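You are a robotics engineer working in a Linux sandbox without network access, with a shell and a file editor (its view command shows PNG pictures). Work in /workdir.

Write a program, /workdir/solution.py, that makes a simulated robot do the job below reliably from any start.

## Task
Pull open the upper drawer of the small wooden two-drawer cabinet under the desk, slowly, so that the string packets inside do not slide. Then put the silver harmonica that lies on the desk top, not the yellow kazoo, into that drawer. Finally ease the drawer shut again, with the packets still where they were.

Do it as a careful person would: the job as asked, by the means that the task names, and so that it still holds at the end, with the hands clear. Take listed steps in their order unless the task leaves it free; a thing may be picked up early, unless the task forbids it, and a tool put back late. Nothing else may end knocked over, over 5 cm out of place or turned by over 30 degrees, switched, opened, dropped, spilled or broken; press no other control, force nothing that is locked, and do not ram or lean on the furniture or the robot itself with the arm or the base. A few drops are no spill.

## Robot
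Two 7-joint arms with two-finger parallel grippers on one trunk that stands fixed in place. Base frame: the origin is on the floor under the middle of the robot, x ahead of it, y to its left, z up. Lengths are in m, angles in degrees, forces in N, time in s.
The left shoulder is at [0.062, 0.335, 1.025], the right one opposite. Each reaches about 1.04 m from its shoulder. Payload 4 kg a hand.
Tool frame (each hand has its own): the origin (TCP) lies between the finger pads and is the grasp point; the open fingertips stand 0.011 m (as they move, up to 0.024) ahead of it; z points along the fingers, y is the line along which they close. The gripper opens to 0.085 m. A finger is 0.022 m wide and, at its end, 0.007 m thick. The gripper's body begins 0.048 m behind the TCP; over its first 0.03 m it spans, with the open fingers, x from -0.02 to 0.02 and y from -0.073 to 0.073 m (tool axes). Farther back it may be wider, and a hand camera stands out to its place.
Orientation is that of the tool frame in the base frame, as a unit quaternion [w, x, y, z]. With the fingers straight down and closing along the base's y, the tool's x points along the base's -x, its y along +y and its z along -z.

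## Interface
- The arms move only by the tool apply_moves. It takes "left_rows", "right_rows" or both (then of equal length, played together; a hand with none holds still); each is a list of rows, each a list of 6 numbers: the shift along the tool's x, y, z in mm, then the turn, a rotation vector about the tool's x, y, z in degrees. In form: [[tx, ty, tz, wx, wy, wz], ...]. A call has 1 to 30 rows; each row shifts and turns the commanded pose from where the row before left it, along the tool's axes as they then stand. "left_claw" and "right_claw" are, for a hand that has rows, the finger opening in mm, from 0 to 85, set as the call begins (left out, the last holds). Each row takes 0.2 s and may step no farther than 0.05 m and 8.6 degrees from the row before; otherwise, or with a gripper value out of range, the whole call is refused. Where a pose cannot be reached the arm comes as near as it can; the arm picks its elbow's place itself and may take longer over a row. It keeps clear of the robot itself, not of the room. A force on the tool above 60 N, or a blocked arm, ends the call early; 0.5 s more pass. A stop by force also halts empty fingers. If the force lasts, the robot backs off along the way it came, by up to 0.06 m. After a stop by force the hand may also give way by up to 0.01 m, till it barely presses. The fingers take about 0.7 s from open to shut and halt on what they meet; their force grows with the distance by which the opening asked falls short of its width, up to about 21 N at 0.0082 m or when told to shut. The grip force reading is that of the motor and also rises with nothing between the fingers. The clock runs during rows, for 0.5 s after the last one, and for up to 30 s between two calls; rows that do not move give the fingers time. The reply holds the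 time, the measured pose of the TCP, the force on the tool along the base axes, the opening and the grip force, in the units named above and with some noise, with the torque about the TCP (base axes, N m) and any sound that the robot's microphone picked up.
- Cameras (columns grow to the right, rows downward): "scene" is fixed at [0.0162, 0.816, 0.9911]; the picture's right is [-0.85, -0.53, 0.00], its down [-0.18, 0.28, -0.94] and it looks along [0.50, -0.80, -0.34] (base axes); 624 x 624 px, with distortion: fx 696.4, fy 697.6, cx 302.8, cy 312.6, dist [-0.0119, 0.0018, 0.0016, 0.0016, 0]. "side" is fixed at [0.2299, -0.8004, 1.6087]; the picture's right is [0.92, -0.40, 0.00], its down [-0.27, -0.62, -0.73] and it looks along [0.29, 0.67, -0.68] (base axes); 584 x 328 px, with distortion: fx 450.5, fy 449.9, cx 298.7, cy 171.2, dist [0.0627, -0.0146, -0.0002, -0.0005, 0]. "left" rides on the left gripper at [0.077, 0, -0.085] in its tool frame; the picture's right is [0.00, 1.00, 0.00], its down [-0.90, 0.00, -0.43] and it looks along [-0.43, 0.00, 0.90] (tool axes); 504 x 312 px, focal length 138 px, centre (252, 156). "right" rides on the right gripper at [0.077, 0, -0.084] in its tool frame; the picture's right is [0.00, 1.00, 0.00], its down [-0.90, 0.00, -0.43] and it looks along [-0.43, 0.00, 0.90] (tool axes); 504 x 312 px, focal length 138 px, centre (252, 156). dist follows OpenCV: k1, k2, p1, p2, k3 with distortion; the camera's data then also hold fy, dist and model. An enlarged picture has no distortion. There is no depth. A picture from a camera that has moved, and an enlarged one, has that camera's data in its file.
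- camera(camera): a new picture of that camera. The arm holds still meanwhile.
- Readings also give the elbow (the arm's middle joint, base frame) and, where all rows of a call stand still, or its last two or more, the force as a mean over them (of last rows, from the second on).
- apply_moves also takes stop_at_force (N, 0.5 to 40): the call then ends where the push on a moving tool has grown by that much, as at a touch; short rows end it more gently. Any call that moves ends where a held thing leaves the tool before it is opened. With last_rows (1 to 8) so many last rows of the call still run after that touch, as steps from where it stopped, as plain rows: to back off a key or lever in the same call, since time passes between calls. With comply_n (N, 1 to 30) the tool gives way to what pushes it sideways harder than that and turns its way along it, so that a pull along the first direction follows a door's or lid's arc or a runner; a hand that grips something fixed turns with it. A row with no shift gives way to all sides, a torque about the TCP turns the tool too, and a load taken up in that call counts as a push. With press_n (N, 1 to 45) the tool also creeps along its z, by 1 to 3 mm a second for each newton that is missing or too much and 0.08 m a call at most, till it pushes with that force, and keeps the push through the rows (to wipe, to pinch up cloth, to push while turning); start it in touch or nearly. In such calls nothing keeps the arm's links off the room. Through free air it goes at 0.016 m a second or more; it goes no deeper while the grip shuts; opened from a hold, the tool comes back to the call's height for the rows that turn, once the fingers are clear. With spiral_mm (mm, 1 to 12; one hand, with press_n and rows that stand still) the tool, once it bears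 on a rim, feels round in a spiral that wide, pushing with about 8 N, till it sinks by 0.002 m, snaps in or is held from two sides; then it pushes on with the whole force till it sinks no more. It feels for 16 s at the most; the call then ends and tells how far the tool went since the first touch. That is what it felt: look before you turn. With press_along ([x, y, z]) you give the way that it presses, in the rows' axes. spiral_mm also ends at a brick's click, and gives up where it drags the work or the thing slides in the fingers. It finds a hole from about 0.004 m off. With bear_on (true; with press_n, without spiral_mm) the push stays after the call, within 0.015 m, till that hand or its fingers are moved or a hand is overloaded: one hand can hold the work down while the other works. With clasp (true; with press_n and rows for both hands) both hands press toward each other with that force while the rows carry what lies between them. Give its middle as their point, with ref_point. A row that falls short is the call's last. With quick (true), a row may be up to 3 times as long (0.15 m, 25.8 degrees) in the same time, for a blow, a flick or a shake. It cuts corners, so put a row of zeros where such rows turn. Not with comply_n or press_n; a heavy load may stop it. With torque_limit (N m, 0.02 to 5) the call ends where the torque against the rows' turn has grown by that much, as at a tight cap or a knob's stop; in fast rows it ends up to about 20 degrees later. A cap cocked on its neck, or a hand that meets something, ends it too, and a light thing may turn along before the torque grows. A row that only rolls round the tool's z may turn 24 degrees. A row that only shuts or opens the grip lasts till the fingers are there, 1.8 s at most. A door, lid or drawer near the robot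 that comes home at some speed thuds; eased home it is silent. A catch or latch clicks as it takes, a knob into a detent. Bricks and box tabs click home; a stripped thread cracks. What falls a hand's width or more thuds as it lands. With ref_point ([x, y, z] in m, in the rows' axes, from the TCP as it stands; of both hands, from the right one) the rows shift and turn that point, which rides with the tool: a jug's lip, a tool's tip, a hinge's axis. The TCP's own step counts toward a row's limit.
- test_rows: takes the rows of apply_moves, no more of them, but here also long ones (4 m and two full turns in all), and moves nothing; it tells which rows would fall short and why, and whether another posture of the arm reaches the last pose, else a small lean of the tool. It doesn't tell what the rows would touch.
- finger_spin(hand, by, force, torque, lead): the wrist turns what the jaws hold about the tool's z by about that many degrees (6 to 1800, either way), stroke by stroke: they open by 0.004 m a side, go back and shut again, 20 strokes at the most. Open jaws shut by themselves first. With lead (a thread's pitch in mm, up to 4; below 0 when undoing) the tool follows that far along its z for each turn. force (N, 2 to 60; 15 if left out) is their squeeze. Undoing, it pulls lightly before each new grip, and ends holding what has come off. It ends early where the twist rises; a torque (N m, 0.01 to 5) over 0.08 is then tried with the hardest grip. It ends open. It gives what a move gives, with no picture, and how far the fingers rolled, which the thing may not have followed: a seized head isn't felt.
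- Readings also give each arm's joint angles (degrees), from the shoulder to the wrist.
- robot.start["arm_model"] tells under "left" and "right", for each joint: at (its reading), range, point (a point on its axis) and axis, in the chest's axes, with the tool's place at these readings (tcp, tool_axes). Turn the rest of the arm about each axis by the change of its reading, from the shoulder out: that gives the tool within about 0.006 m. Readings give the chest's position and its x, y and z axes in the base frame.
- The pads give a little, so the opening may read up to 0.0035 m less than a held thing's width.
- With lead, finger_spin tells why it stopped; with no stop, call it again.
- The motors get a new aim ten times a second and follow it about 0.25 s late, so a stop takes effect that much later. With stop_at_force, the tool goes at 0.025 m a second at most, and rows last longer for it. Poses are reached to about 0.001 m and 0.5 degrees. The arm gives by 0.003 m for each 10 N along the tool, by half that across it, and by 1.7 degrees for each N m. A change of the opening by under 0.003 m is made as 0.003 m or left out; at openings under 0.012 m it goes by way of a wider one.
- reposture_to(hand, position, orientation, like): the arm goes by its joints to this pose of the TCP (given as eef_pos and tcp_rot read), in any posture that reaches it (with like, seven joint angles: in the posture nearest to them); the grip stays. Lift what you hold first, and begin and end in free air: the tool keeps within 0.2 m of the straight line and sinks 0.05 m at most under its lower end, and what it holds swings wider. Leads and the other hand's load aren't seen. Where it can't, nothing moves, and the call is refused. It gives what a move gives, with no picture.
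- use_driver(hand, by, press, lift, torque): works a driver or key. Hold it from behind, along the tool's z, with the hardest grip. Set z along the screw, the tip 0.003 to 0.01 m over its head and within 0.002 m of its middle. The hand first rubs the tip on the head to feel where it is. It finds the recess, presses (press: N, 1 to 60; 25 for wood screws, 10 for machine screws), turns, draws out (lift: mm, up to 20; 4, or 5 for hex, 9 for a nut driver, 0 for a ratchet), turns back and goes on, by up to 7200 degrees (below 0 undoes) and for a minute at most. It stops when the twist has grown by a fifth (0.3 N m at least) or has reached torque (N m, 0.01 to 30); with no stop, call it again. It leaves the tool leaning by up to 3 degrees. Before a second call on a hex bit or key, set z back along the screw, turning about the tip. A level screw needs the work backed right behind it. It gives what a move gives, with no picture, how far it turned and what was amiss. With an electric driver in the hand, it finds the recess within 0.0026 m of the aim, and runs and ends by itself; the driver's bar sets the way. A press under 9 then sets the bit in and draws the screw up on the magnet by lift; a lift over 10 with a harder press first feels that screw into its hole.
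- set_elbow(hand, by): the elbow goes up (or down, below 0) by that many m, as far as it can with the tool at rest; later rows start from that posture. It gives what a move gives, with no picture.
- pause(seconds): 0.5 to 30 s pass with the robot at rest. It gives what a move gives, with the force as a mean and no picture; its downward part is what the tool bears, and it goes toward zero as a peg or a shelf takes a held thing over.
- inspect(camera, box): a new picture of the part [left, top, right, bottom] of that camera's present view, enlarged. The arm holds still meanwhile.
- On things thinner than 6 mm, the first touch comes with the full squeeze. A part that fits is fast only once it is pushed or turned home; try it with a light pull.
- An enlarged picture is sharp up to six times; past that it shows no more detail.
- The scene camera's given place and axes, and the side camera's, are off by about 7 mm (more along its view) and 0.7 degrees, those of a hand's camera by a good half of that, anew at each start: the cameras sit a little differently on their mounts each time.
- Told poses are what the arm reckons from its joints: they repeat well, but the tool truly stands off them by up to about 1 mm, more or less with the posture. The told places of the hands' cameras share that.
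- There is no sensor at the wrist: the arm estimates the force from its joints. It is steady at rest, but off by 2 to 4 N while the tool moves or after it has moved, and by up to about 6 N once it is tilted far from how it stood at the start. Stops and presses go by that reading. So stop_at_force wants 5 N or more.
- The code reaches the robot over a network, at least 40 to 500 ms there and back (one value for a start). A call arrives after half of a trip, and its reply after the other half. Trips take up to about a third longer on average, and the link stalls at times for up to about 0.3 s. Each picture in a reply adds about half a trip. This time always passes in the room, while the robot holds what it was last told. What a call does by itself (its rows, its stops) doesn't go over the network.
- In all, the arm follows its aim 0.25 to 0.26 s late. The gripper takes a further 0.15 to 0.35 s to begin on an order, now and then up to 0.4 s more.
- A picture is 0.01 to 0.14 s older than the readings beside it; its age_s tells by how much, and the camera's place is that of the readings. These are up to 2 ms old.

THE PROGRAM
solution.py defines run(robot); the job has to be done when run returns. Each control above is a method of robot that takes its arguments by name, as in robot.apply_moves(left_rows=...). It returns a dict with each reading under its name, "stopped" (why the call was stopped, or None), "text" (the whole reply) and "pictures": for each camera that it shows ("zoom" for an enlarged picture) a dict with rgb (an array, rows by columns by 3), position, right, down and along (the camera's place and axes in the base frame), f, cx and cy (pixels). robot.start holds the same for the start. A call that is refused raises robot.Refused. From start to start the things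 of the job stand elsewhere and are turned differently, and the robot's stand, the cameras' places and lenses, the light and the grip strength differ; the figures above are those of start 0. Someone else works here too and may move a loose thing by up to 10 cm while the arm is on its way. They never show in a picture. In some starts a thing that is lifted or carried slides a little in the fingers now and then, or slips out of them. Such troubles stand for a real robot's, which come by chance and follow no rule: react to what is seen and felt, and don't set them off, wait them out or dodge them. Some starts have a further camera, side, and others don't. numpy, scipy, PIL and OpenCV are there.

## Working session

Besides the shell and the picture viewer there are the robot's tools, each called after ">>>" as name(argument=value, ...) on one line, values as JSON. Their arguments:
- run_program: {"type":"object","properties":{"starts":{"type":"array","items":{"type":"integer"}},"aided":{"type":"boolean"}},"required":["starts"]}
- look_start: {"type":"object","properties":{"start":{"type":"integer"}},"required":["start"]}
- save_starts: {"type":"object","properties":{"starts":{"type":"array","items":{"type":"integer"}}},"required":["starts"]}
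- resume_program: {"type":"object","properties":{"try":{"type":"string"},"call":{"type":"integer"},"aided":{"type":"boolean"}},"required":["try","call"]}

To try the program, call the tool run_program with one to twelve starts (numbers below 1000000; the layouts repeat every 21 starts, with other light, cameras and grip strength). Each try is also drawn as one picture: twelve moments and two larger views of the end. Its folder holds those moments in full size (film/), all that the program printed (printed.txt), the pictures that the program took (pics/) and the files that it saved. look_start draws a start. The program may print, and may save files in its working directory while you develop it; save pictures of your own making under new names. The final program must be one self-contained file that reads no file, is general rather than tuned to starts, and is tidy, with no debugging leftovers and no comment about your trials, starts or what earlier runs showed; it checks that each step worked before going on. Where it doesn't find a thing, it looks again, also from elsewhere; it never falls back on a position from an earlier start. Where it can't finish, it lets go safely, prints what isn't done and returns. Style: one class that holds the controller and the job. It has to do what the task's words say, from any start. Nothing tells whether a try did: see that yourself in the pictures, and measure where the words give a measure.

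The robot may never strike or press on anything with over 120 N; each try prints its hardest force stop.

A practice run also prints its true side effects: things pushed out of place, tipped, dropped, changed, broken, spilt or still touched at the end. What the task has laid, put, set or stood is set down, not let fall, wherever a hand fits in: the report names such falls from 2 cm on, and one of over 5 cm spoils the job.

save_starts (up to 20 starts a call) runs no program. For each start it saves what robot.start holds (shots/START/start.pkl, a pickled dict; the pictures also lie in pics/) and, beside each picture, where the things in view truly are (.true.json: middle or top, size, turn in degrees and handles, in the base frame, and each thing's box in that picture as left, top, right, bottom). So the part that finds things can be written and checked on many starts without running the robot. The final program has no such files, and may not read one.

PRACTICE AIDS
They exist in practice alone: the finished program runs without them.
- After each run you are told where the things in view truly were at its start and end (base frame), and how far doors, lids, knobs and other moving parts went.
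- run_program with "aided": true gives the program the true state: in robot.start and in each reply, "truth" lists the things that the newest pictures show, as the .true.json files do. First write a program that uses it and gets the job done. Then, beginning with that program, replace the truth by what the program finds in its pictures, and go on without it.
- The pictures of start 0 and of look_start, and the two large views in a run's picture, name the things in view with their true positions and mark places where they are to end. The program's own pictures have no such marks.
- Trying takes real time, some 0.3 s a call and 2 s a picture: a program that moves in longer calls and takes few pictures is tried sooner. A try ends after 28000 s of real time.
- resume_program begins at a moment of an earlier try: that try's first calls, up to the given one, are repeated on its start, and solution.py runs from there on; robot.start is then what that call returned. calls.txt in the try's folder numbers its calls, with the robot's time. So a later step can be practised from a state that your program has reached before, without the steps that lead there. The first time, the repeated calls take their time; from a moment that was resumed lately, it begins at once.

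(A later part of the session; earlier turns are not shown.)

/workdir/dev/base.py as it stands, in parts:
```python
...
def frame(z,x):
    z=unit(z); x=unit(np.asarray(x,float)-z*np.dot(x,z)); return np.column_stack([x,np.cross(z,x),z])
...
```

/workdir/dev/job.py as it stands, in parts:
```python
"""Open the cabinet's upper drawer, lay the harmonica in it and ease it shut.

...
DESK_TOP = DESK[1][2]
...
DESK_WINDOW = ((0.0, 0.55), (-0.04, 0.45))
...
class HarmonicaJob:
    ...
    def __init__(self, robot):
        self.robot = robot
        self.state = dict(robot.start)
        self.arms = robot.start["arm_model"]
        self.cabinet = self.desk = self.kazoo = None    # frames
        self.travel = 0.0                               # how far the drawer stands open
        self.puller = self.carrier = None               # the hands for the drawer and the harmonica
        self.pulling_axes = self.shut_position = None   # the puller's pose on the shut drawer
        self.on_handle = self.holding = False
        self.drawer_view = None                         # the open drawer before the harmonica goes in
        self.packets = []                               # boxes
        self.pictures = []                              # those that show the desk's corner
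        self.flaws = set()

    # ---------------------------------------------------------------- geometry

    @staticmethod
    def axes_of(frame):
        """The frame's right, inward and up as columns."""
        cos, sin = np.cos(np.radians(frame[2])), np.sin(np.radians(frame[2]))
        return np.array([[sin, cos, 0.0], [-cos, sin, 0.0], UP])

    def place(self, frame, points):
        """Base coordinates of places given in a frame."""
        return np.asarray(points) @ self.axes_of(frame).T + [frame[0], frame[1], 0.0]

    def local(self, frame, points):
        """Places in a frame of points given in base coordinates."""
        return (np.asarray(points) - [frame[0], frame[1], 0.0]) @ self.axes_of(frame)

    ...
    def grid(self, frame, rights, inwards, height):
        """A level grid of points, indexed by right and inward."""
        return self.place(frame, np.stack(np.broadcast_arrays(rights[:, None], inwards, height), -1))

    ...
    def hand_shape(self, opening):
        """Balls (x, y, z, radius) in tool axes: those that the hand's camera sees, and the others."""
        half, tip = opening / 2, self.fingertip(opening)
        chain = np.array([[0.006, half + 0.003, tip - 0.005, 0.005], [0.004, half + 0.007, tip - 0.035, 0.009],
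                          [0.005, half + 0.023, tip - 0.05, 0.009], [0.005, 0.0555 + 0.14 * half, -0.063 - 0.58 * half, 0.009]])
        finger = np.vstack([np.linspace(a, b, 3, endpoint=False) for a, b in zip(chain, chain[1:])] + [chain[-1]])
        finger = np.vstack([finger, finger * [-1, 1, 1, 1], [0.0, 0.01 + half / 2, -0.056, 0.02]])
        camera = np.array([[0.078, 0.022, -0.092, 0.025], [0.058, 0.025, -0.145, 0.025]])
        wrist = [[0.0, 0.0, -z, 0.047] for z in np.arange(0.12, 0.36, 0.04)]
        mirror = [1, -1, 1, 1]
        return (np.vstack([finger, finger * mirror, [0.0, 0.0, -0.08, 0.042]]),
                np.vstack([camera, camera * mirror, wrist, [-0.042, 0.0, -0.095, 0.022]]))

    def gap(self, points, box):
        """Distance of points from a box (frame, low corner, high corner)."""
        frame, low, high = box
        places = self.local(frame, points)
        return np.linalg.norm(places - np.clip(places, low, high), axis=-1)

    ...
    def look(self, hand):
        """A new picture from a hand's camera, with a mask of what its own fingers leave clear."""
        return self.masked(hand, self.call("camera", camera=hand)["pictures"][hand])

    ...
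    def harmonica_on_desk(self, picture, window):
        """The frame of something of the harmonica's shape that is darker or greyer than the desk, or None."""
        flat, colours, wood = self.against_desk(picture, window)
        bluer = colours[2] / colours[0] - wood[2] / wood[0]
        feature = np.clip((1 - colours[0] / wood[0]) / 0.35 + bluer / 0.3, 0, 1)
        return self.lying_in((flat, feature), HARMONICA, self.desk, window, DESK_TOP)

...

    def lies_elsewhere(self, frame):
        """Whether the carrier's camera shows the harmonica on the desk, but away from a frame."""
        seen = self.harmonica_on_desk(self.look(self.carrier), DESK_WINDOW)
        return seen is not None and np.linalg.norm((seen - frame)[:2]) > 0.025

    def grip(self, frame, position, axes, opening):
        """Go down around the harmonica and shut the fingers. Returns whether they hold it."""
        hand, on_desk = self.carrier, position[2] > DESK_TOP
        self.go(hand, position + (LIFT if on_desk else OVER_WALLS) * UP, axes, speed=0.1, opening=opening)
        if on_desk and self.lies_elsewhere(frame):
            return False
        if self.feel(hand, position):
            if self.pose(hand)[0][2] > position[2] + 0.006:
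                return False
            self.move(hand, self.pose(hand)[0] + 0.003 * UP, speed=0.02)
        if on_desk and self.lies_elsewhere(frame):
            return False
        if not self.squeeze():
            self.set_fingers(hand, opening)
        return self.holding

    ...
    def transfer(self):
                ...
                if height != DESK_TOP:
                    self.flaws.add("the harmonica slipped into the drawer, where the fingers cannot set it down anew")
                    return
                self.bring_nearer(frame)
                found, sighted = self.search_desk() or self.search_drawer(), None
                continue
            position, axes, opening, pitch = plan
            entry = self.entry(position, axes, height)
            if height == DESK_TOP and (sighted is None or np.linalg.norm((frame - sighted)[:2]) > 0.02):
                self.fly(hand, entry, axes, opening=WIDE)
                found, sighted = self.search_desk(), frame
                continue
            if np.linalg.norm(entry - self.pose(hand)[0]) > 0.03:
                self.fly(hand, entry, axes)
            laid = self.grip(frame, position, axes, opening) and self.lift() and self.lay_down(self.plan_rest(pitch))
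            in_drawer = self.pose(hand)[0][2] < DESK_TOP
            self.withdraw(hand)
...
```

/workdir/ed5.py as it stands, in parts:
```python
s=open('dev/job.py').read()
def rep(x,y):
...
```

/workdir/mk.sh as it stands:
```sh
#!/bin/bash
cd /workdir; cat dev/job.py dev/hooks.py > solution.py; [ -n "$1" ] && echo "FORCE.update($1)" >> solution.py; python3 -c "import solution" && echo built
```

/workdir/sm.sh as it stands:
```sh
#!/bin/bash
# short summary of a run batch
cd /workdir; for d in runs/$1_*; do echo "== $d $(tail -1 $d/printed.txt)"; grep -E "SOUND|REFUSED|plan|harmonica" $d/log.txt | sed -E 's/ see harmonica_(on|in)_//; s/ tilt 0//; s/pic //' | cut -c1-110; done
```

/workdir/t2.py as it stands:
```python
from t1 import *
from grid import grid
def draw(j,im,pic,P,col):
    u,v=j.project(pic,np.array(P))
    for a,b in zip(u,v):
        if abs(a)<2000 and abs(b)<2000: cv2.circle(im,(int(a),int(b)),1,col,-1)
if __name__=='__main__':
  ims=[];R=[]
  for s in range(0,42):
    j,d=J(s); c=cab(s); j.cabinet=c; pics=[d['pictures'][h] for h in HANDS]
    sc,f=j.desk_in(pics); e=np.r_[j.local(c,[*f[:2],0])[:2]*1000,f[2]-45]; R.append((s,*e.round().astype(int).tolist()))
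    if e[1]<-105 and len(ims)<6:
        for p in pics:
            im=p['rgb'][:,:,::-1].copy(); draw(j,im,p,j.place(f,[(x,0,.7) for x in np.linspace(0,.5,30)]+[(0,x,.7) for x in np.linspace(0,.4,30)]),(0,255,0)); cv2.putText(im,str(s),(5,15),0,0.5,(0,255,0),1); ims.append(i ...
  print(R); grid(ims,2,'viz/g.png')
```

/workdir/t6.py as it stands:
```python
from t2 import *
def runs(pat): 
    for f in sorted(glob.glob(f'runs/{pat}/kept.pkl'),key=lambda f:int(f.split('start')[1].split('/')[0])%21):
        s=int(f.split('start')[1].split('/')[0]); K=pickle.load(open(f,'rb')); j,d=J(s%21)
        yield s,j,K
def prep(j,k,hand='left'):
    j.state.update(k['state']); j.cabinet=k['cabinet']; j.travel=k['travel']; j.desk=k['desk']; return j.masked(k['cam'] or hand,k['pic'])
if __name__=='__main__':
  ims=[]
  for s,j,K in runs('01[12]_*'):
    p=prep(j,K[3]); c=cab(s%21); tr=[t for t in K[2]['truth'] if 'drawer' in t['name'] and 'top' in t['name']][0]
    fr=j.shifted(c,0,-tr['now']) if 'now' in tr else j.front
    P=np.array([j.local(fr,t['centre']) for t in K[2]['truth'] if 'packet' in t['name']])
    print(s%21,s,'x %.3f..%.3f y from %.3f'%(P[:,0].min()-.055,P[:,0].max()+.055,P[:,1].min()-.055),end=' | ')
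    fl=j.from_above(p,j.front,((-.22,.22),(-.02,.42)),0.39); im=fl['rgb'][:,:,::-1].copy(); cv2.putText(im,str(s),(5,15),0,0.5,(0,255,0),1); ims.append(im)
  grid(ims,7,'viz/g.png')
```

View /workdir/viz/g.png

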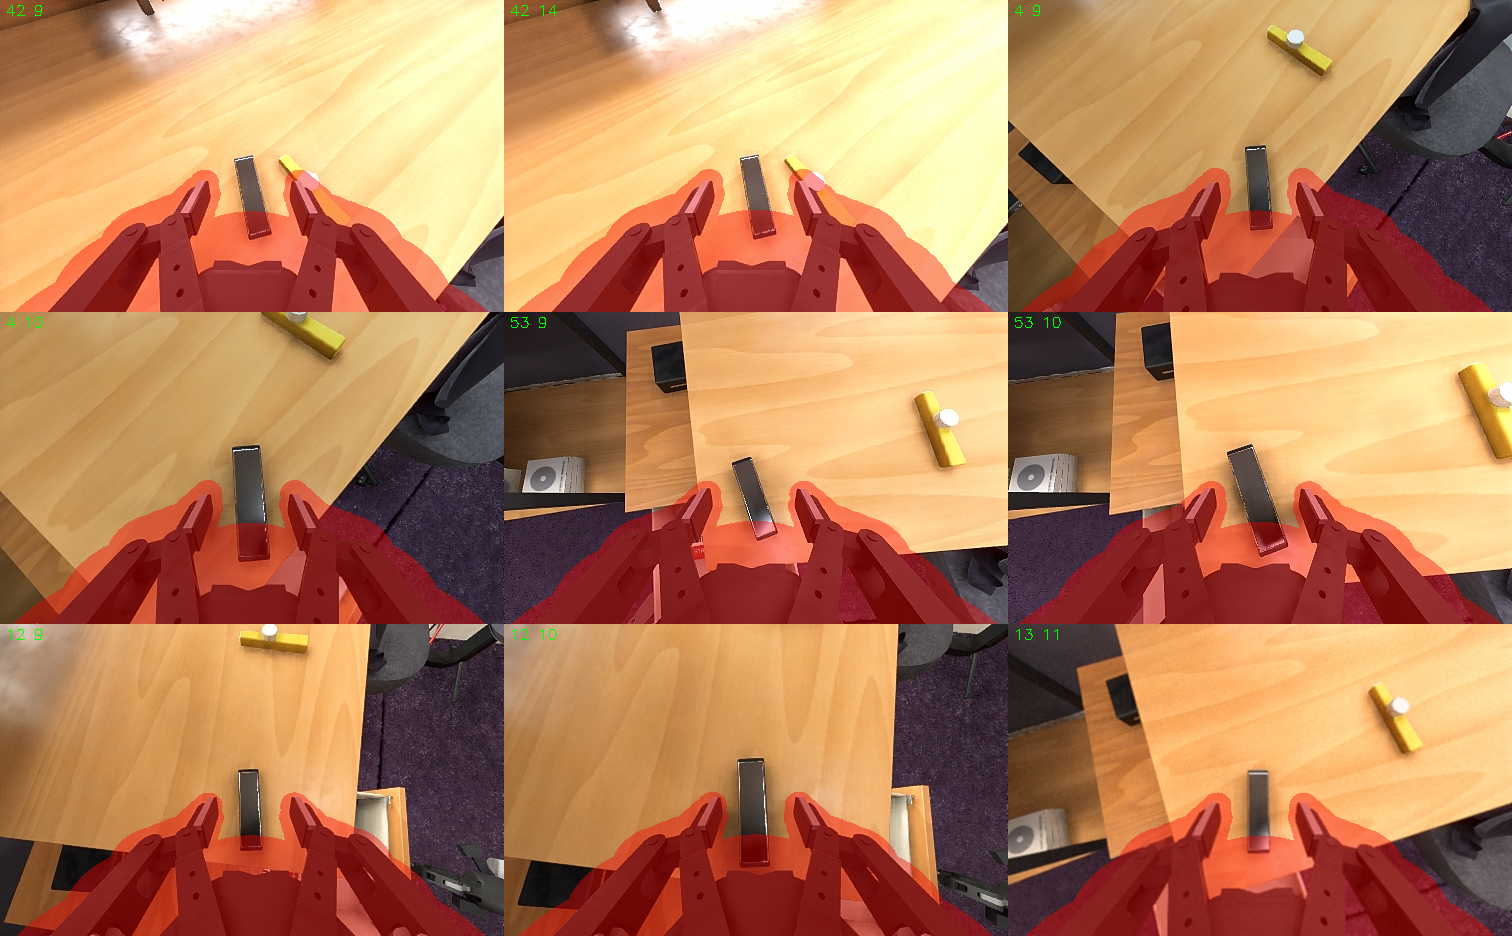

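```bash
cd /workdir; python3 - <<'E'
s=open('dev/job.py').read()
old=s[s.index("        finger = np.vstack([finger, finger * [-1, 1, 1, 1], [0.0"):s.index("    def gap(self")]
new='''        knuckle = np.linspace([0.012, half, -0.03, 0.005], [0.012, 0.016, -0.068, 0.005], 4)
        finger = np.vstack([finger, finger * [-1, 1, 1, 1], knuckle])
        bulk = np.array([[0.0, 0.01 + half / 2, -0.056, 0.02], [0.078, 0.022, -0.092, 0.025], [0.058, 0.025, -0.145, 0.025]])
        wrist = [[0.0, 0.0, -z, 0.047] for z in np.arange(0.12, 0.36, 0.04)]
        mirror = [1, -1, 1, 1]
        return (np.vstack([finger, finger * mirror, [0.0, 0.0, -0.08, 0.028]]),
                np.vstack([bulk, bulk * mirror, wrist, [0.0, 0.0, -0.08, 0.042], [-0.042, 0.0, -0.095, 0.022]]))

'''
s=s.replace(old,new)
open('dev/job.py','w').write(s)
E
cat t1.py | head -20
cat > t18.py <<'E'
from t6 import *
ims=[]
for s,j,K in runs('022_*'):
    n=0; out=[]
    for i,k in enumerate(K):
        if 'lies_elsewhere' in k['by'] and n<6:
            n+=1
            p=prep(j,k)
            t=[t for t in k['truth'] if 'harmonica' in t['name']][0]
            sc=[]
            m=j.match
            j.match=lambda *a,**kw:(lambda r:(sc.append(r[0][0]),r)[1])(m(*a,**kw))
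            f=j.harmonica_on_desk(p,DESK_WINDOW); j.match=m
            out.append((round(sc[0],2),None if f is None else np.rint(1000*j.local(f,t['centre'])[:2]).astype(int).tolist()))
            if n<3:
                im=p['rgb'][:,:,::-1].copy(); im[p['clear']==0]=(im[p['clear']==0]*0.6+np.array([0,0,100])).astype(np.uint8)
                cv2.putText(im,f'{s} {i}',(5,15),0,0.5,(0,255,0),1); ims.append(im)
            if n==1 and s in (42,4):
                p=prep(j,K[1 if s==4 else 7]); im=p['rgb'][:,:,::-1].copy(); im[p['clear']==0]=(im[p['clear']==0]*0.6+np.array([0,0,100])).astype(np.uint8); ims.append(im)
    print(s,out)
grid(ims[:9],3,'viz/g.png',0.9)
E
python3 t18.py
```

```text
from kin import *
import sys,time; sys.path.insert(0,'dev')
from job import *
import types
def J(s):
    d=start(s); j=HarmonicaJob(types.SimpleNamespace(start=d))
    for p in d['pictures'].values(): p['clear']=np.ones(p['rgb'].shape[:2],np.uint8)
    return j,d
def cab(s):
    hd=np.array(truth(s)['top pedestal drawer']['handles'][0]); return np.r_[hd[:2]+0.031*np.array([.7071,.7071]),45]
if __name__=='__main__':
  E=[]
  for s in range(0,80,1):
    j,d=J(s); c=cab(s); pics=[d['pictures'][h] for h in HANDS]; t=time.time()
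    g=j.cabinet_guesses(pics); t=time.time()-t; j.cabinet=g[0][1]
    err=lambda f: np.r_[j.local(c,[*f[:2],0])[:2]*1000,f[2]-45]
    b=[j.bar_in(pics[1],x[1],0.04) for x in g]; dk=j.desk_in(pics)
    E.append(np.r_[g[0][0],g[1][0],err(g[0][1]),b[0][0],max(x[0] for x in b[1:]),err(b[0][1])[:2],dk[0],err(dk[1]),t])
  np.set_printoptions(precision=2,suppress=True,linewidth=200); E=np.array(E)
  print('sc sc2 ex ey ea | bar bar2 bx by | desk dx dy da t')
42 [(np.float64(0.78), [-2, -4]), (np.float64(0.85), [-3, -5]), (np.float64(0.87), [-3, -4]), (np.float64(0.84), [-3, -5]), (np.float64(0.87), [-3, -5]), (np.float64(0.86), [-3, -4])]
4 [(np.float64(0.5), [-4, 1]), (np.float64(0.56), [-1, -4]), (np.float64(0.49), [-3, 1]), (np.float64(0.56), [0, -3]), (np.float64(0.49), [1, -4]), (np.float64(0.54), [-3, -4])]
53 [(np.float64(0.5), [-1, 1]), (np.float64(0.49), [1, -1]), (np.float64(0.52), [1, -1]), (np.float64(0.5), [1, 0]), (np.float64(0.5), [2, 0]), (np.float64(0.51), [-1, 6])]
12 [(np.float64(0.49), [4, 3]), (np.float64(0.54), [4, 0]), (np.float64(0.49), [4, 3]), (np.float64(0.57), [4, 1]), (np.float64(0.45), [6, 2]), (np.float64(0.54), [4, 8])]
13 [(np.float64(0.56), [-2, -1]), (np.float64(0.55), [-3, -1]), (np.float64(0.6), [-2, -1]), (np.float64(0.57), [2, 1]), (np.float64(0.7), [3, 1]), (np.float64(0.51), [3, -5])]
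14 [(np.float64(0.78), [-1, 0]), (np.float64(0.63), [-1, 4]), (np.float64(0.79), [0, 0]), (np.float64(0.63), [-1, 5]), (np.float64(0.8), [0, 2]), (np.float64(0.66), [-1, 5])]
17 [(np.float64(0.38), [15, 2]), (np.float64(0.55), [2, -1]), (np.float64(0.55), [2, -1]), (np.float64(0.55), [2, 0]), (np.float64(0.48), [2, 0]), (np.float64(0.57), [3, -1])]
39 [(np.float64(0.63), [-3, 2]), (np.float64(0.59), [3, -6]), (np.float64(0.63), [-3, 2]), (np.float64(0.57), [2, -6]), (np.float64(0.64), [2, -2]), (np.float64(0.6), [-2, 6])]
```

View /workdir/viz/g.png

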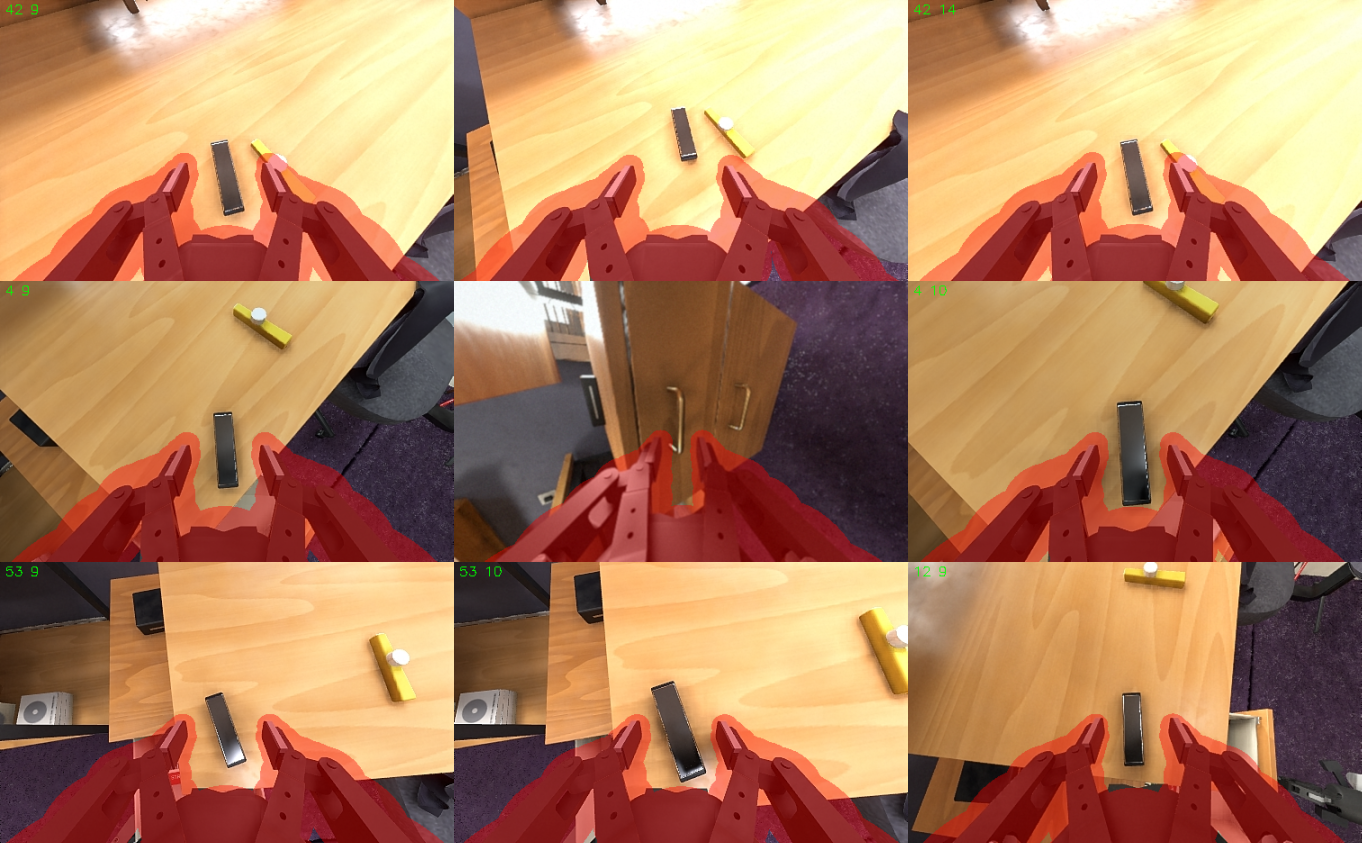

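```bash
cd /workdir; python3 - <<'E'
s=open('dev/job.py').read()
old=s[s.index("    def lies_elsewhere"):s.index("    def grip(self")]
new='''    def lies_elsewhere(self, frame):
        """Whether the carrier's camera shows the harmonica on the desk, but away from a frame.

        A doubt that the next search did not bear out is not raised again.
        """
        if self.near(frame, self.doubted, 0.015):
            return False
        seen = self.harmonica_on_desk(self.look(self.carrier), DESK_WINDOW)
        if seen is None or self.near(frame, seen, 0.025):
            return False
        self.doubted = frame
        return True

'''
s=s.replace(old,new)
s=s.replace('''    @staticmethod
    def at_height(''','''    @staticmethod
    def near(frame, other, distance):
        return other is not None and np.linalg.norm((frame - other)[:2]) < distance

    @staticmethod
    def at_height(''')
s=s.replace("if height == DESK_TOP and (sighted is None or np.linalg.norm((frame - sighted)[:2]) > 0.02):","if height == DESK_TOP and not self.near(frame, sighted, 0.02):")
s=s.replace('''        self.travel = 0.0  ''','''        self.doubted = None                             # the frame at which a grip was last called off
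        self.travel = 0.0  ''')
open('dev/job.py','w').write(s)
E
./mk.sh
```

```text
built
```

>>> run_program(starts=[42,39,53,14,4,12,13,17,3,11,18,20], aided=true)

```text
start 42: the program ran to its end; ended at 151 s after 54 calls; force stops 0; side effects: none; picture: runs/023_start42/film.png
truly, at the start (base frame, m): top pedestal drawer middle [0.787, 0.321, 0.411], slid to 0.0 (shut 0.0, open 0.38); harmonica middle [0.934, 0.029, 0.709], turned -160.0 degrees
truly, at the end (base frame, m): top pedestal drawer middle [0.787, 0.321, 0.411], slid to 0.0 (shut 0.0, open 0.38); harmonica middle [0.767, 0.265, 0.387], turned 135.0 degrees; string packet middle [0.779, 0.426, 0.393], turned -45.0 degrees; string packet middle [0.871, 0.334, 0.393], turned -43.0 degrees; string packet middle [0.871, 0.518, 0.393], turned -47.0 degrees; string packet middle [0.963, 0.426, 0.393], turned -47.0 degrees; drawer lock thumb turn middle [0.784, 0.065, 0.495], turned to -0.0 degrees (shut 0.0, open 90.0)
truly, parts that move: top pedestal drawer slides from 0 (shut) to 380 (open) mm: 0 at the start, 0 to 361.1 on the way, 0 at the end; drawer lock thumb turn turns from 0 (shut) to 90 (open) degrees: -0 at the start, -0 to -0 on the way, -0 at the end; bottom pedestal drawer slides from 0 (shut) to 380 (open) mm: 0 at the start, 0 to 0 on the way, 0 at the end
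The harmonica lies in the drawer and the drawer is shut.
t=151 []

start 39: the program ran to its end; ended at 163 s after 54 calls; force stops 0; side effects: none; picture: runs/023_start39/film.png
truly, at the start (base frame, m): top pedestal drawer middle [0.786, 0.322, 0.411], slid to 0.0 (shut 0.0, open 0.38); harmonica middle [0.835, 0.28, 0.709], turned -131.0 degrees
truly, at the end (base frame, m): top pedestal drawer middle [0.786, 0.322, 0.411], slid to 0.0 (shut 0.0, open 0.38); harmonica middle [0.713, 0.254, 0.387], turned 104.0 degrees; string packet middle [0.737, 0.384, 0.393], turned -45.0 degrees; string packet middle [0.829, 0.292, 0.393], turned -43.0 degrees; string packet middle [0.829, 0.476, 0.393], turned -47.0 degrees; string packet middle [0.921, 0.384, 0.393], turned -47.0 degrees; drawer lock thumb turn middle [0.784, 0.065, 0.495], turned to -0.0 degrees (shut 0.0, open 90.0); string packet middle [0.829, 0.292, 0.387], turned -44.0 degrees
truly, parts that move: top pedestal drawer slides from 0 (shut) to 380 (open) mm: 0 at the start, 0 to 356.2 on the way, 0 at the end; drawer lock thumb turn turns from 0 (shut) to 90 (open) degrees: -0 at the start, -0 to -0 on the way, -0 at the end; bottom pedestal drawer slides from 0 (shut) to 380 (open) mm: 0 at the start, 0 to 0 on the way, 0 at the end
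The harmonica lies in the drawer and the drawer is shut.
t=162 []

start 53: the program ran to its end; ended at 164 s after 54 calls; force stops 0; side effects: none; picture: runs/023_start53/film.png
truly, at the start (base frame, m): top pedestal drawer middle [0.893, 0.286, 0.411], slid to 0.0 (shut 0.0, open 0.38); harmonica middle [0.832, 0.072, 0.709], turned 55.0 degrees
truly, at the end (base frame, m): top pedestal drawer middle [0.893, 0.286, 0.411], slid to -0.0 (shut 0.0, open 0.38); harmonica middle [0.848, 0.236, 0.387], turned -48.0 degrees; string packet middle [0.87, 0.376, 0.393], turned -45.0 degrees; string packet middle [0.962, 0.284, 0.393], turned -43.0 degrees; string packet middle [0.962, 0.468, 0.393], turned -47.0 degrees; string packet middle [1.054, 0.376, 0.393], turned -47.0 degrees; drawer lock thumb turn middle [0.89, 0.03, 0.495], turned to -0.0 degrees (shut 0.0, open 90.0)
truly, parts that move: top pedestal drawer slides from 0 (shut) to 380 (open) mm: 0 at the start, 0 to 361.5 on the way, -0 at the end; drawer lock thumb turn turns from 0 (shut) to 90 (open) degrees: -0 at the start, -0 to -0 on the way, -0 at the end; bottom pedestal drawer slides from 0 (shut) to 380 (open) mm: 0 at the start, 0 to 0 on the way, 0 at the end
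The harmonica lies in the drawer and the drawer is shut.
t=164 []

start 14: the program ran to its end; ended at 165 s after 67 calls; force stops 0; side effects: none; picture: runs/023_start14/film.png
truly, at the start (base frame, m): top pedestal drawer middle [0.892, 0.357, 0.411], slid to 0.0 (shut 0.0, open 0.38); harmonica middle [0.856, 0.089, 0.709], turned -33.0 degrees
truly, at the end (base frame, m): top pedestal drawer middle [0.892, 0.357, 0.411], slid to 0.0 (shut 0.0, open 0.38); harmonica middle [0.823, 0.287, 0.387], turned -76.0 degrees; string packet middle [0.85, 0.427, 0.393], turned -45.0 degrees; string packet middle [0.942, 0.335, 0.393], turned -43.0 degrees; string packet middle [0.942, 0.519, 0.393], turned -47.0 degrees; string packet middle [1.034, 0.427, 0.393], turned -47.0 degrees; drawer lock thumb turn middle [0.89, 0.101, 0.495], turned to -0.0 degrees (shut 0.0, open 90.0)
truly, parts that move: top pedestal drawer slides from 0 (shut) to 380 (open) mm: 0 at the start, 0 to 360.6 on the way, 0 at the end; drawer lock thumb turn turns from 0 (shut) to 90 (open) degrees: -0 at the start, -0 to -0 on the way, -0 at the end; bottom pedestal drawer slides from 0 (shut) to 380 (open) mm: 0 at the start, 0 to 0 on the way, 0 at the end
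The harmonica lies in the drawer and the drawer is shut.
t=165 ['nogrip']

start 4: the program ran to its end; ended at 151 s after 54 calls; force stops 0; side effects: none; picture: runs/023_start4/film.png
truly, at the start (base frame, m): top pedestal drawer middle [0.892, 0.357, 0.411], slid to 0.0 (shut 0.0, open 0.38); harmonica middle [0.863, 0.07, 0.709], turned 178.0 degrees
truly, at the end (base frame, m): top pedestal drawer middle [0.892, 0.357, 0.411], slid to 0.0 (shut 0.0, open 0.38); harmonica middle [0.884, 0.317, 0.387], turned 135.0 degrees; string packet middle [0.891, 0.468, 0.393], turned -45.0 degrees; string packet middle [0.983, 0.376, 0.393], turned -43.0 degrees; string packet middle [0.983, 0.56, 0.393], turned -47.0 degrees; string packet middle [1.075, 0.468, 0.393], turned -47.0 degrees; drawer lock thumb turn middle [0.89, 0.101, 0.495], turned to -0.0 degrees (shut 0.0, open 90.0)
truly, parts that move: top pedestal drawer slides from 0 (shut) to 380 (open) mm: 0 at the start, 0 to 360.6 on the way, 0 at the end; drawer lock thumb turn turns from 0 (shut) to 90 (open) degrees: -0 at the start, -0 to -0 on the way, -0 at the end; bottom pedestal drawer slides from 0 (shut) to 380 (open) mm: 0 at the start, 0 to 0 on the way, 0 at the end
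The harmonica lies in the drawer and the drawer is shut.
t=150 []

start 12: the program ran to its end; ended at 155 s after 57 calls; force stops 0; side effects: none; picture: runs/023_start12/film.png
truly, at the start (base frame, m): top pedestal drawer middle [0.893, 0.286, 0.411], slid to 0.0 (shut 0.0, open 0.38); harmonica middle [0.87, 0.112, 0.709], turned 145.0 degrees
truly, at the end (base frame, m): top pedestal drawer middle [0.893, 0.286, 0.411], slid to 0.0 (shut 0.0, open 0.38); harmonica middle [0.833, 0.207, 0.387], turned 103.0 degrees; string packet middle [0.851, 0.356, 0.393], turned -45.0 degrees; string packet middle [0.943, 0.264, 0.393], turned -43.0 degrees; string packet middle [0.943, 0.448, 0.393], turned -47.0 degrees; string packet middle [1.035, 0.356, 0.393], turned -47.0 degrees; drawer lock thumb turn middle [0.89, 0.03, 0.495], turned to -0.0 degrees (shut 0.0, open 90.0)
truly, parts that move: top pedestal drawer slides from 0 (shut) to 380 (open) mm: 0 at the start, 0 to 362 on the way, 0 at the end; drawer lock thumb turn turns from 0 (shut) to 90 (open) degrees: -0 at the start, -0 to -0 on the way, -0 at the end; bottom pedestal drawer slides from 0 (shut) to 380 (open) mm: 0 at the start, 0 to 0 on the way, 0 at the end
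The harmonica lies in the drawer and the drawer is shut.
t=155 []

start 13: the program ran to its end; ended at 156 s after 54 calls; force stops 0; side effects: none; picture: runs/023_start13/film.png
truly, at the start (base frame, m): top pedestal drawer middle [0.892, 0.357, 0.411], slid to 0.0 (shut 0.0, open 0.38); harmonica middle [0.815, 0.172, 0.709], turned 26.0 degrees
truly, at the end (base frame, m): top pedestal drawer middle [0.892, 0.357, 0.411], slid to 0.0 (shut 0.0, open 0.38); harmonica middle [0.894, 0.343, 0.387], turned -45.0 degrees; string packet middle [0.909, 0.485, 0.393], turned -45.0 degrees; string packet middle [1.001, 0.394, 0.393], turned -43.0 degrees; string packet middle [1.001, 0.577, 0.393], turned -47.0 degrees; string packet middle [1.093, 0.486, 0.393], turned -47.0 degrees; drawer lock thumb turn middle [0.89, 0.101, 0.495], turned to -0.0 degrees (shut 0.0, open 90.0)
truly, parts that move: top pedestal drawer slides from 0 (shut) to 380 (open) mm: 0 at the start, 0 to 362 on the way, 0 at the end; drawer lock thumb turn turns from 0 (shut) to 90 (open) degrees: -0 at the start, -0 to -0 on the way, -0 at the end; bottom pedestal drawer slides from 0 (shut) to 380 (open) mm: 0 at the start, 0 to 0 on the way, 0 at the end
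The harmonica lies in the drawer and the drawer is shut.
t=155 []

start 17: the program ran to its end; ended at 158 s after 54 calls; force stops 0; side effects: none; picture: runs/023_start17/film.png
truly, at the start (base frame, m): top pedestal drawer middle [0.857, 0.322, 0.411], slid to 0.0 (shut 0.0, open 0.38); harmonica middle [0.805, 0.115, 0.709], turned -108.0 degrees
truly, at the end (base frame, m): top pedestal drawer middle [0.857, 0.322, 0.411], slid to 0.0 (shut 0.0, open 0.38); harmonica middle [0.836, 0.291, 0.387], turned -45.0 degrees; string packet middle [0.859, 0.435, 0.393], turned -45.0 degrees; string packet middle [0.951, 0.343, 0.393], turned -43.0 degrees; string packet middle [0.951, 0.527, 0.393], turned -47.0 degrees; string packet middle [1.043, 0.435, 0.393], turned -47.0 degrees; drawer lock thumb turn middle [0.854, 0.065, 0.495], turned to -0.0 degrees (shut 0.0, open 90.0)
truly, parts that move: top pedestal drawer slides from 0 (shut) to 380 (open) mm: 0 at the start, 0 to 360.8 on the way, 0 at the end; drawer lock thumb turn turns from 0 (shut) to 90 (open) degrees: -0 at the start, -0 to -0 on the way, -0 at the end; bottom pedestal drawer slides from 0 (shut) to 380 (open) mm: 0 at the start, 0 to 0 on the way, 0 at the end
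The harmonica lies in the drawer and the drawer is shut.
t=158 []

start 3: the program ran to its end; ended at 154 s after 54 calls; force stops 0; side effects: none; picture: runs/023_start3/film.png
truly, at the start (base frame, m): top pedestal drawer middle [0.786, 0.322, 0.411], slid to 0.0 (shut 0.0, open 0.38); harmonica middle [0.758, 0.055, 0.709], turned 44.0 degrees
truly, at the end (base frame, m): top pedestal drawer middle [0.786, 0.322, 0.411], slid to -0.0 (shut 0.0, open 0.38); harmonica middle [0.725, 0.263, 0.387], turned -65.0 degrees; string packet middle [0.757, 0.404, 0.393], turned -45.0 degrees; string packet middle [0.849, 0.312, 0.393], turned -43.0 degrees; string packet middle [0.849, 0.496, 0.393], turned -47.0 degrees; string packet middle [0.941, 0.404, 0.393], turned -47.0 degrees; drawer lock thumb turn middle [0.784, 0.065, 0.495], turned to -0.0 degrees (shut 0.0, open 90.0)
truly, parts that move: top pedestal drawer slides from 0 (shut) to 380 (open) mm: 0 at the start, 0 to 359.4 on the way, -0 at the end; drawer lock thumb turn turns from 0 (shut) to 90 (open) degrees: -0 at the start, -0 to -0 on the way, -0 at the end; bottom pedestal drawer slides from 0 (shut) to 380 (open) mm: 0 at the start, 0 to 0 on the way, 0 at the end
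The harmonica lies in the drawer and the drawer is shut.
t=154 []

start 11: the program ran to its end; ended at 150 s after 54 calls; force stops 0; side effects: none; picture: runs/023_start11/film.png
truly, at the start (base frame, m): top pedestal drawer middle [0.893, 0.286, 0.411], slid to 0.0 (shut 0.0, open 0.38); harmonica middle [0.832, 0.072, 0.709], turned 55.0 degrees
truly, at the end (base frame, m): top pedestal drawer middle [0.893, 0.286, 0.411], slid to -0.0 (shut 0.0, open 0.38); harmonica middle [0.833, 0.234, 0.387], turned -61.0 degrees; string packet middle [0.87, 0.376, 0.393], turned -45.0 degrees; string packet middle [0.962, 0.284, 0.393], turned -43.0 degrees; string packet middle [0.962, 0.468, 0.393], turned -47.0 degrees; string packet middle [1.054, 0.376, 0.393], turned -47.0 degrees; drawer lock thumb turn middle [0.89, 0.03, 0.495], turned to -0.0 degrees (shut 0.0, open 90.0)
truly, parts that move: top pedestal drawer slides from 0 (shut) to 380 (open) mm: 0 at the start, 0 to 362.6 on the way, -0 at the end; drawer lock thumb turn turns from 0 (shut) to 90 (open) degrees: -0 at the start, -0 to -0 on the way, -0 at the end; bottom pedestal drawer slides from 0 (shut) to 380 (open) mm: 0 at the start, 0 to 0 on the way, 0 at the end
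The harmonica lies in the drawer and the drawer is shut.
t=150 []

start 18: the program ran to its end; ended at 162 s after 54 calls; force stops 0; side effects: none; picture: runs/023_start18/film.png
truly, at the start (base frame, m): top pedestal drawer middle [0.787, 0.321, 0.411], slid to 0.0 (shut 0.0, open 0.38); harmonica middle [0.835, 0.279, 0.709], turned -131.0 degrees
truly, at the end (base frame, m): top pedestal drawer middle [0.787, 0.321, 0.411], slid to -0.0 (shut 0.0, open 0.38); harmonica middle [0.727, 0.247, 0.387], turned 104.0 degrees; string packet middle [0.738, 0.384, 0.393], turned -45.0 degrees; string packet middle [0.829, 0.292, 0.393], turned -43.0 degrees; string packet middle [0.829, 0.476, 0.393], turned -47.0 degrees; string packet middle [0.921, 0.384, 0.393], turned -47.0 degrees; drawer lock thumb turn middle [0.784, 0.065, 0.495], turned to -0.0 degrees (shut 0.0, open 90.0); string packet middle [0.829, 0.292, 0.387], turned -44.0 degrees
truly, parts that move: top pedestal drawer slides from 0 (shut) to 380 (open) mm: 0 at the start, 0 to 359.1 on the way, -0 at the end; drawer lock thumb turn turns from 0 (shut) to 90 (open) degrees: -0 at the start, -0 to -0 on the way, -0 at the end; bottom pedestal drawer slides from 0 (shut) to 380 (open) mm: 0 at the start, 0 to 0 on the way, 0 at the end
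The harmonica lies in the drawer and the drawer is shut.
t=162 []

start 20: the program ran to its end; ended at 150 s after 54 calls; force stops 0; side effects: none; picture: runs/023_start20/film.png
truly, at the start (base frame, m): top pedestal drawer middle [0.857, 0.322, 0.411], slid to 0.0 (shut 0.0, open 0.38); harmonica middle [0.819, -0.001, 0.709], turned -19.0 degrees
truly, at the end (base frame, m): top pedestal drawer middle [0.857, 0.322, 0.411], slid to 0.0 (shut 0.0, open 0.38); harmonica middle [0.867, 0.165, 0.387], turned -77.0 degrees; string packet middle [0.809, 0.386, 0.393], turned -45.0 degrees; string packet middle [0.901, 0.294, 0.393], turned -43.0 degrees; string packet middle [0.901, 0.478, 0.393], turned -47.0 degrees; string packet middle [0.993, 0.386, 0.393], turned -47.0 degrees; drawer lock thumb turn middle [0.854, 0.065, 0.495], turned to -0.0 degrees (shut 0.0, open 90.0)
truly, parts that move: top pedestal drawer slides from 0 (shut) to 380 (open) mm: 0 at the start, 0 to 361.7 on the way, 0 at the end; drawer lock thumb turn turns from 0 (shut) to 90 (open) degrees: -0 at the start, -0 to -0 on the way, -0 at the end; bottom pedestal drawer slides from 0 (shut) to 380 (open) mm: 0 at the start, 0 to 0 on the way, 0 at the end
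The harmonica lies in the drawer and the drawer is shut.
t=150 []
```

```bash
cd /workdir; ./sm.sh 023 | grep -E "==|SOUND|REFUSED"; ./sm.sh 023 | sed -n '/start14/,/start17/p' | head -24; ./mk.sh "left=1"
```

```text
== runs/023_start11 t=150 []
== runs/023_start12 t=155 []
146   SOUND heard: thud
== runs/023_start13 t=155 []
== runs/023_start14 t=165 ['nogrip']
== runs/023_start17 t=158 []
== runs/023_start18 t=162 []
== runs/023_start20 t=150 []
== runs/023_start3 t=154 []
== runs/023_start39 t=162 []
== runs/023_start4 t=150 []
142   SOUND heard: thud
== runs/023_start42 t=151 []
== runs/023_start53 t=164 []
== runs/023_start14 t=165 ['nogrip']
64 desk 5 [0.78, 0.3, 0.3] [162. -31.] err [-5.  3.] -0 true [167. -31. 709.] -33
64 desk 6 [0.61, 0.3, 0.25] [162. -32.] err [-4.  3.] -2 true [167. -31. 709.] -33
64  plan ('pitch', 54, 'open', 0.067, 'skew', 0)
67 desk 7 [0.85, 0.34, 0.33] [164. -31.] err [-2.  2.] 0 true [167. -31. 709.] -33
67 desk 8 [0.58, 0.25, 0.22] [162. -31.] err [-4.  4.] 0 true [167. -31. 709.] -33
67  plan ('pitch', 54, 'open', 0.067, 'skew', 0)
70 desk 9 [0.3, 0.29, 0.28] [143.  44.] err [17. 12.] -38 true [140.  24. 709.] -29
74 desk 10 [0.32, 0.27, 0.27] [149.  56.] err [29. 15.] -56 true [140.  25. 709.] -29
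84 desk 11 [0.76, 0.3, 0.3] [139.  22.] err [-3. -2.] 1 true [140.  25. 709.] -29
84 desk 12 [0.62, 0.28, 0.21] [138.  21.] err [-4. -2.] 1 true [140.  25. 709.] -29
84  plan ('pitch', 54, 'open', 0.067, 'skew', 0)
86 desk 13 [0.88, 0.36, 0.3] [139.  24.] err [-1.  0.] -0 true [140.  25. 709.] -29
86 desk 14 [0.63, 0.27, 0.24] [136.  23.] err [-4.  1.] -1 true [140.  25. 709.] -29
86  plan ('pitch', 54, 'open', 0.067, 'skew', 0)
89 desk 15 [0.75, 0.33, 0.31] [140.  25.] err [ 0. -0.] 1 true [140.  25. 709.] -29
93 desk 16 [0.68, 0.3, 0.3] [143.  26.] err [ 4. -2.] 1 true [140.  25. 709.] -29
130 drawer 18 [0.6, 0.25, 0.22] [  -1. -275.] err [-4.  3.] -0 true [   4. -274.  387.] -76
== runs/023_start17 t=158 []
built
```

>>> run_program(starts=[3,4], aided=true)

```text
start 3: the program ran to its end; ended at 66 s after 22 calls; force stops 0; side effects: none; picture: runs/024_start3/film.png
truly, at the start (base frame, m): top pedestal drawer middle [0.786, 0.322, 0.411], slid to 0.0 (shut 0.0, open 0.38); harmonica middle [0.758, 0.055, 0.709], turned 44.0 degrees
truly, at the end (base frame, m): top pedestal drawer middle [0.595, 0.13, 0.411], slid to 0.2709 (shut 0.0, open 0.38); harmonica middle [0.758, 0.055, 0.709], turned 44.0 degrees; pedestal top top [0.621, 0.156, 0.378], turned -45.0 degrees; string packet middle [0.566, 0.212, 0.393], turned -45.0 degrees; string packet middle [0.658, 0.121, 0.393], turned -43.0 degrees; string packet middle [0.658, 0.304, 0.393], turned -47.0 degrees; string packet middle [0.75, 0.212, 0.393], turned -47.0 degrees; drawer lock thumb turn middle [0.592, -0.126, 0.495], turned to -0.0 degrees (shut 0.0, open 90.0); string packet middle [0.658, 0.121, 0.387], turned -44.0 degrees; string packet middle [0.566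, 0.212, 0.387], turned -48.0 degrees; string packet middle [0.658, 0.121, 0.381], turned -49.0 degrees; string packet middle [0.566, 0.212, 0.381], turned -45.0 degrees; string packet middle [0.75, 0.212, 0.387], turned -45.0 degrees; string packet middle [0.658, 0.304, 0.387], turned -44.0 degrees; string packet middle [0.749, 0.212, 0.381], turned -45.0 degrees; string packet middle [0.658, 0.304, 0.381], turned -42.0 degrees
truly, parts that move: top pedestal drawer slides from 0 (shut) to 380 (open) mm: 0 at the start, 0 to 271.1 on the way, 270.9 at the end; drawer lock thumb turn turns from 0 (shut) to 90 (open) degrees: -0 at the start, -0 to -0 on the way, -0 at the end; bottom pedestal drawer slides from 0 (shut) to 380 (open) mm: 0 at the start, 0 to 0 on the way, 0 at the end
Not done: open the drawer, put the harmonica in it, shut the drawer (the drawer came out by only 0.27 m).
t=66 []

start 4: the program ran to its end; ended at 59 s after 18 calls; force stops 0; side effects: none; picture: runs/024_start4/film.png
truly, at the start (base frame, m): top pedestal drawer middle [0.892, 0.357, 0.411], slid to 0.0 (shut 0.0, open 0.38); harmonica middle [0.863, 0.07, 0.709], turned 178.0 degrees
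truly, at the end (base frame, m): top pedestal drawer middle [0.638, 0.102, 0.411], slid to 0.3607 (shut 0.0, open 0.38); harmonica middle [0.863, 0.07, 0.709], turned 178.0 degrees; pedestal top top [0.663, 0.128, 0.378], turned -45.0 degrees; string packet middle [0.637, 0.213, 0.393], turned -45.0 degrees; string packet middle [0.728, 0.121, 0.393], turned -43.0 degrees; string packet middle [0.728, 0.305, 0.393], turned -47.0 degrees; string packet middle [0.82, 0.213, 0.393], turned -47.0 degrees; drawer lock thumb turn middle [0.635, -0.154, 0.495], turned to -0.0 degrees (shut 0.0, open 90.0); string packet middle [0.637, 0.213, 0.387], turned -48.0 degrees; string packet middle [0.728, 0.121, 0.387], turned -44.0 degrees; string packet middle [0.728, 0.121, 0.381], turned -49.0 degrees
truly, parts that move: top pedestal drawer slides from 0 (shut) to 380 (open) mm: 0 at the start, 0 to 360.7 on the way, 360.7 at the end; drawer lock thumb turn turns from 0 (shut) to 90 (open) degrees: -0 at the start, -0 to -0 on the way, -0 at the end; bottom pedestal drawer slides from 0 (shut) to 380 (open) mm: 0 at the start, 0 to 0 on the way, 0 at the end
Not done: put the harmonica in it, shut the drawer (the left hand ended 0.087 m short of its goal (out of reach)).
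t=59 []
```

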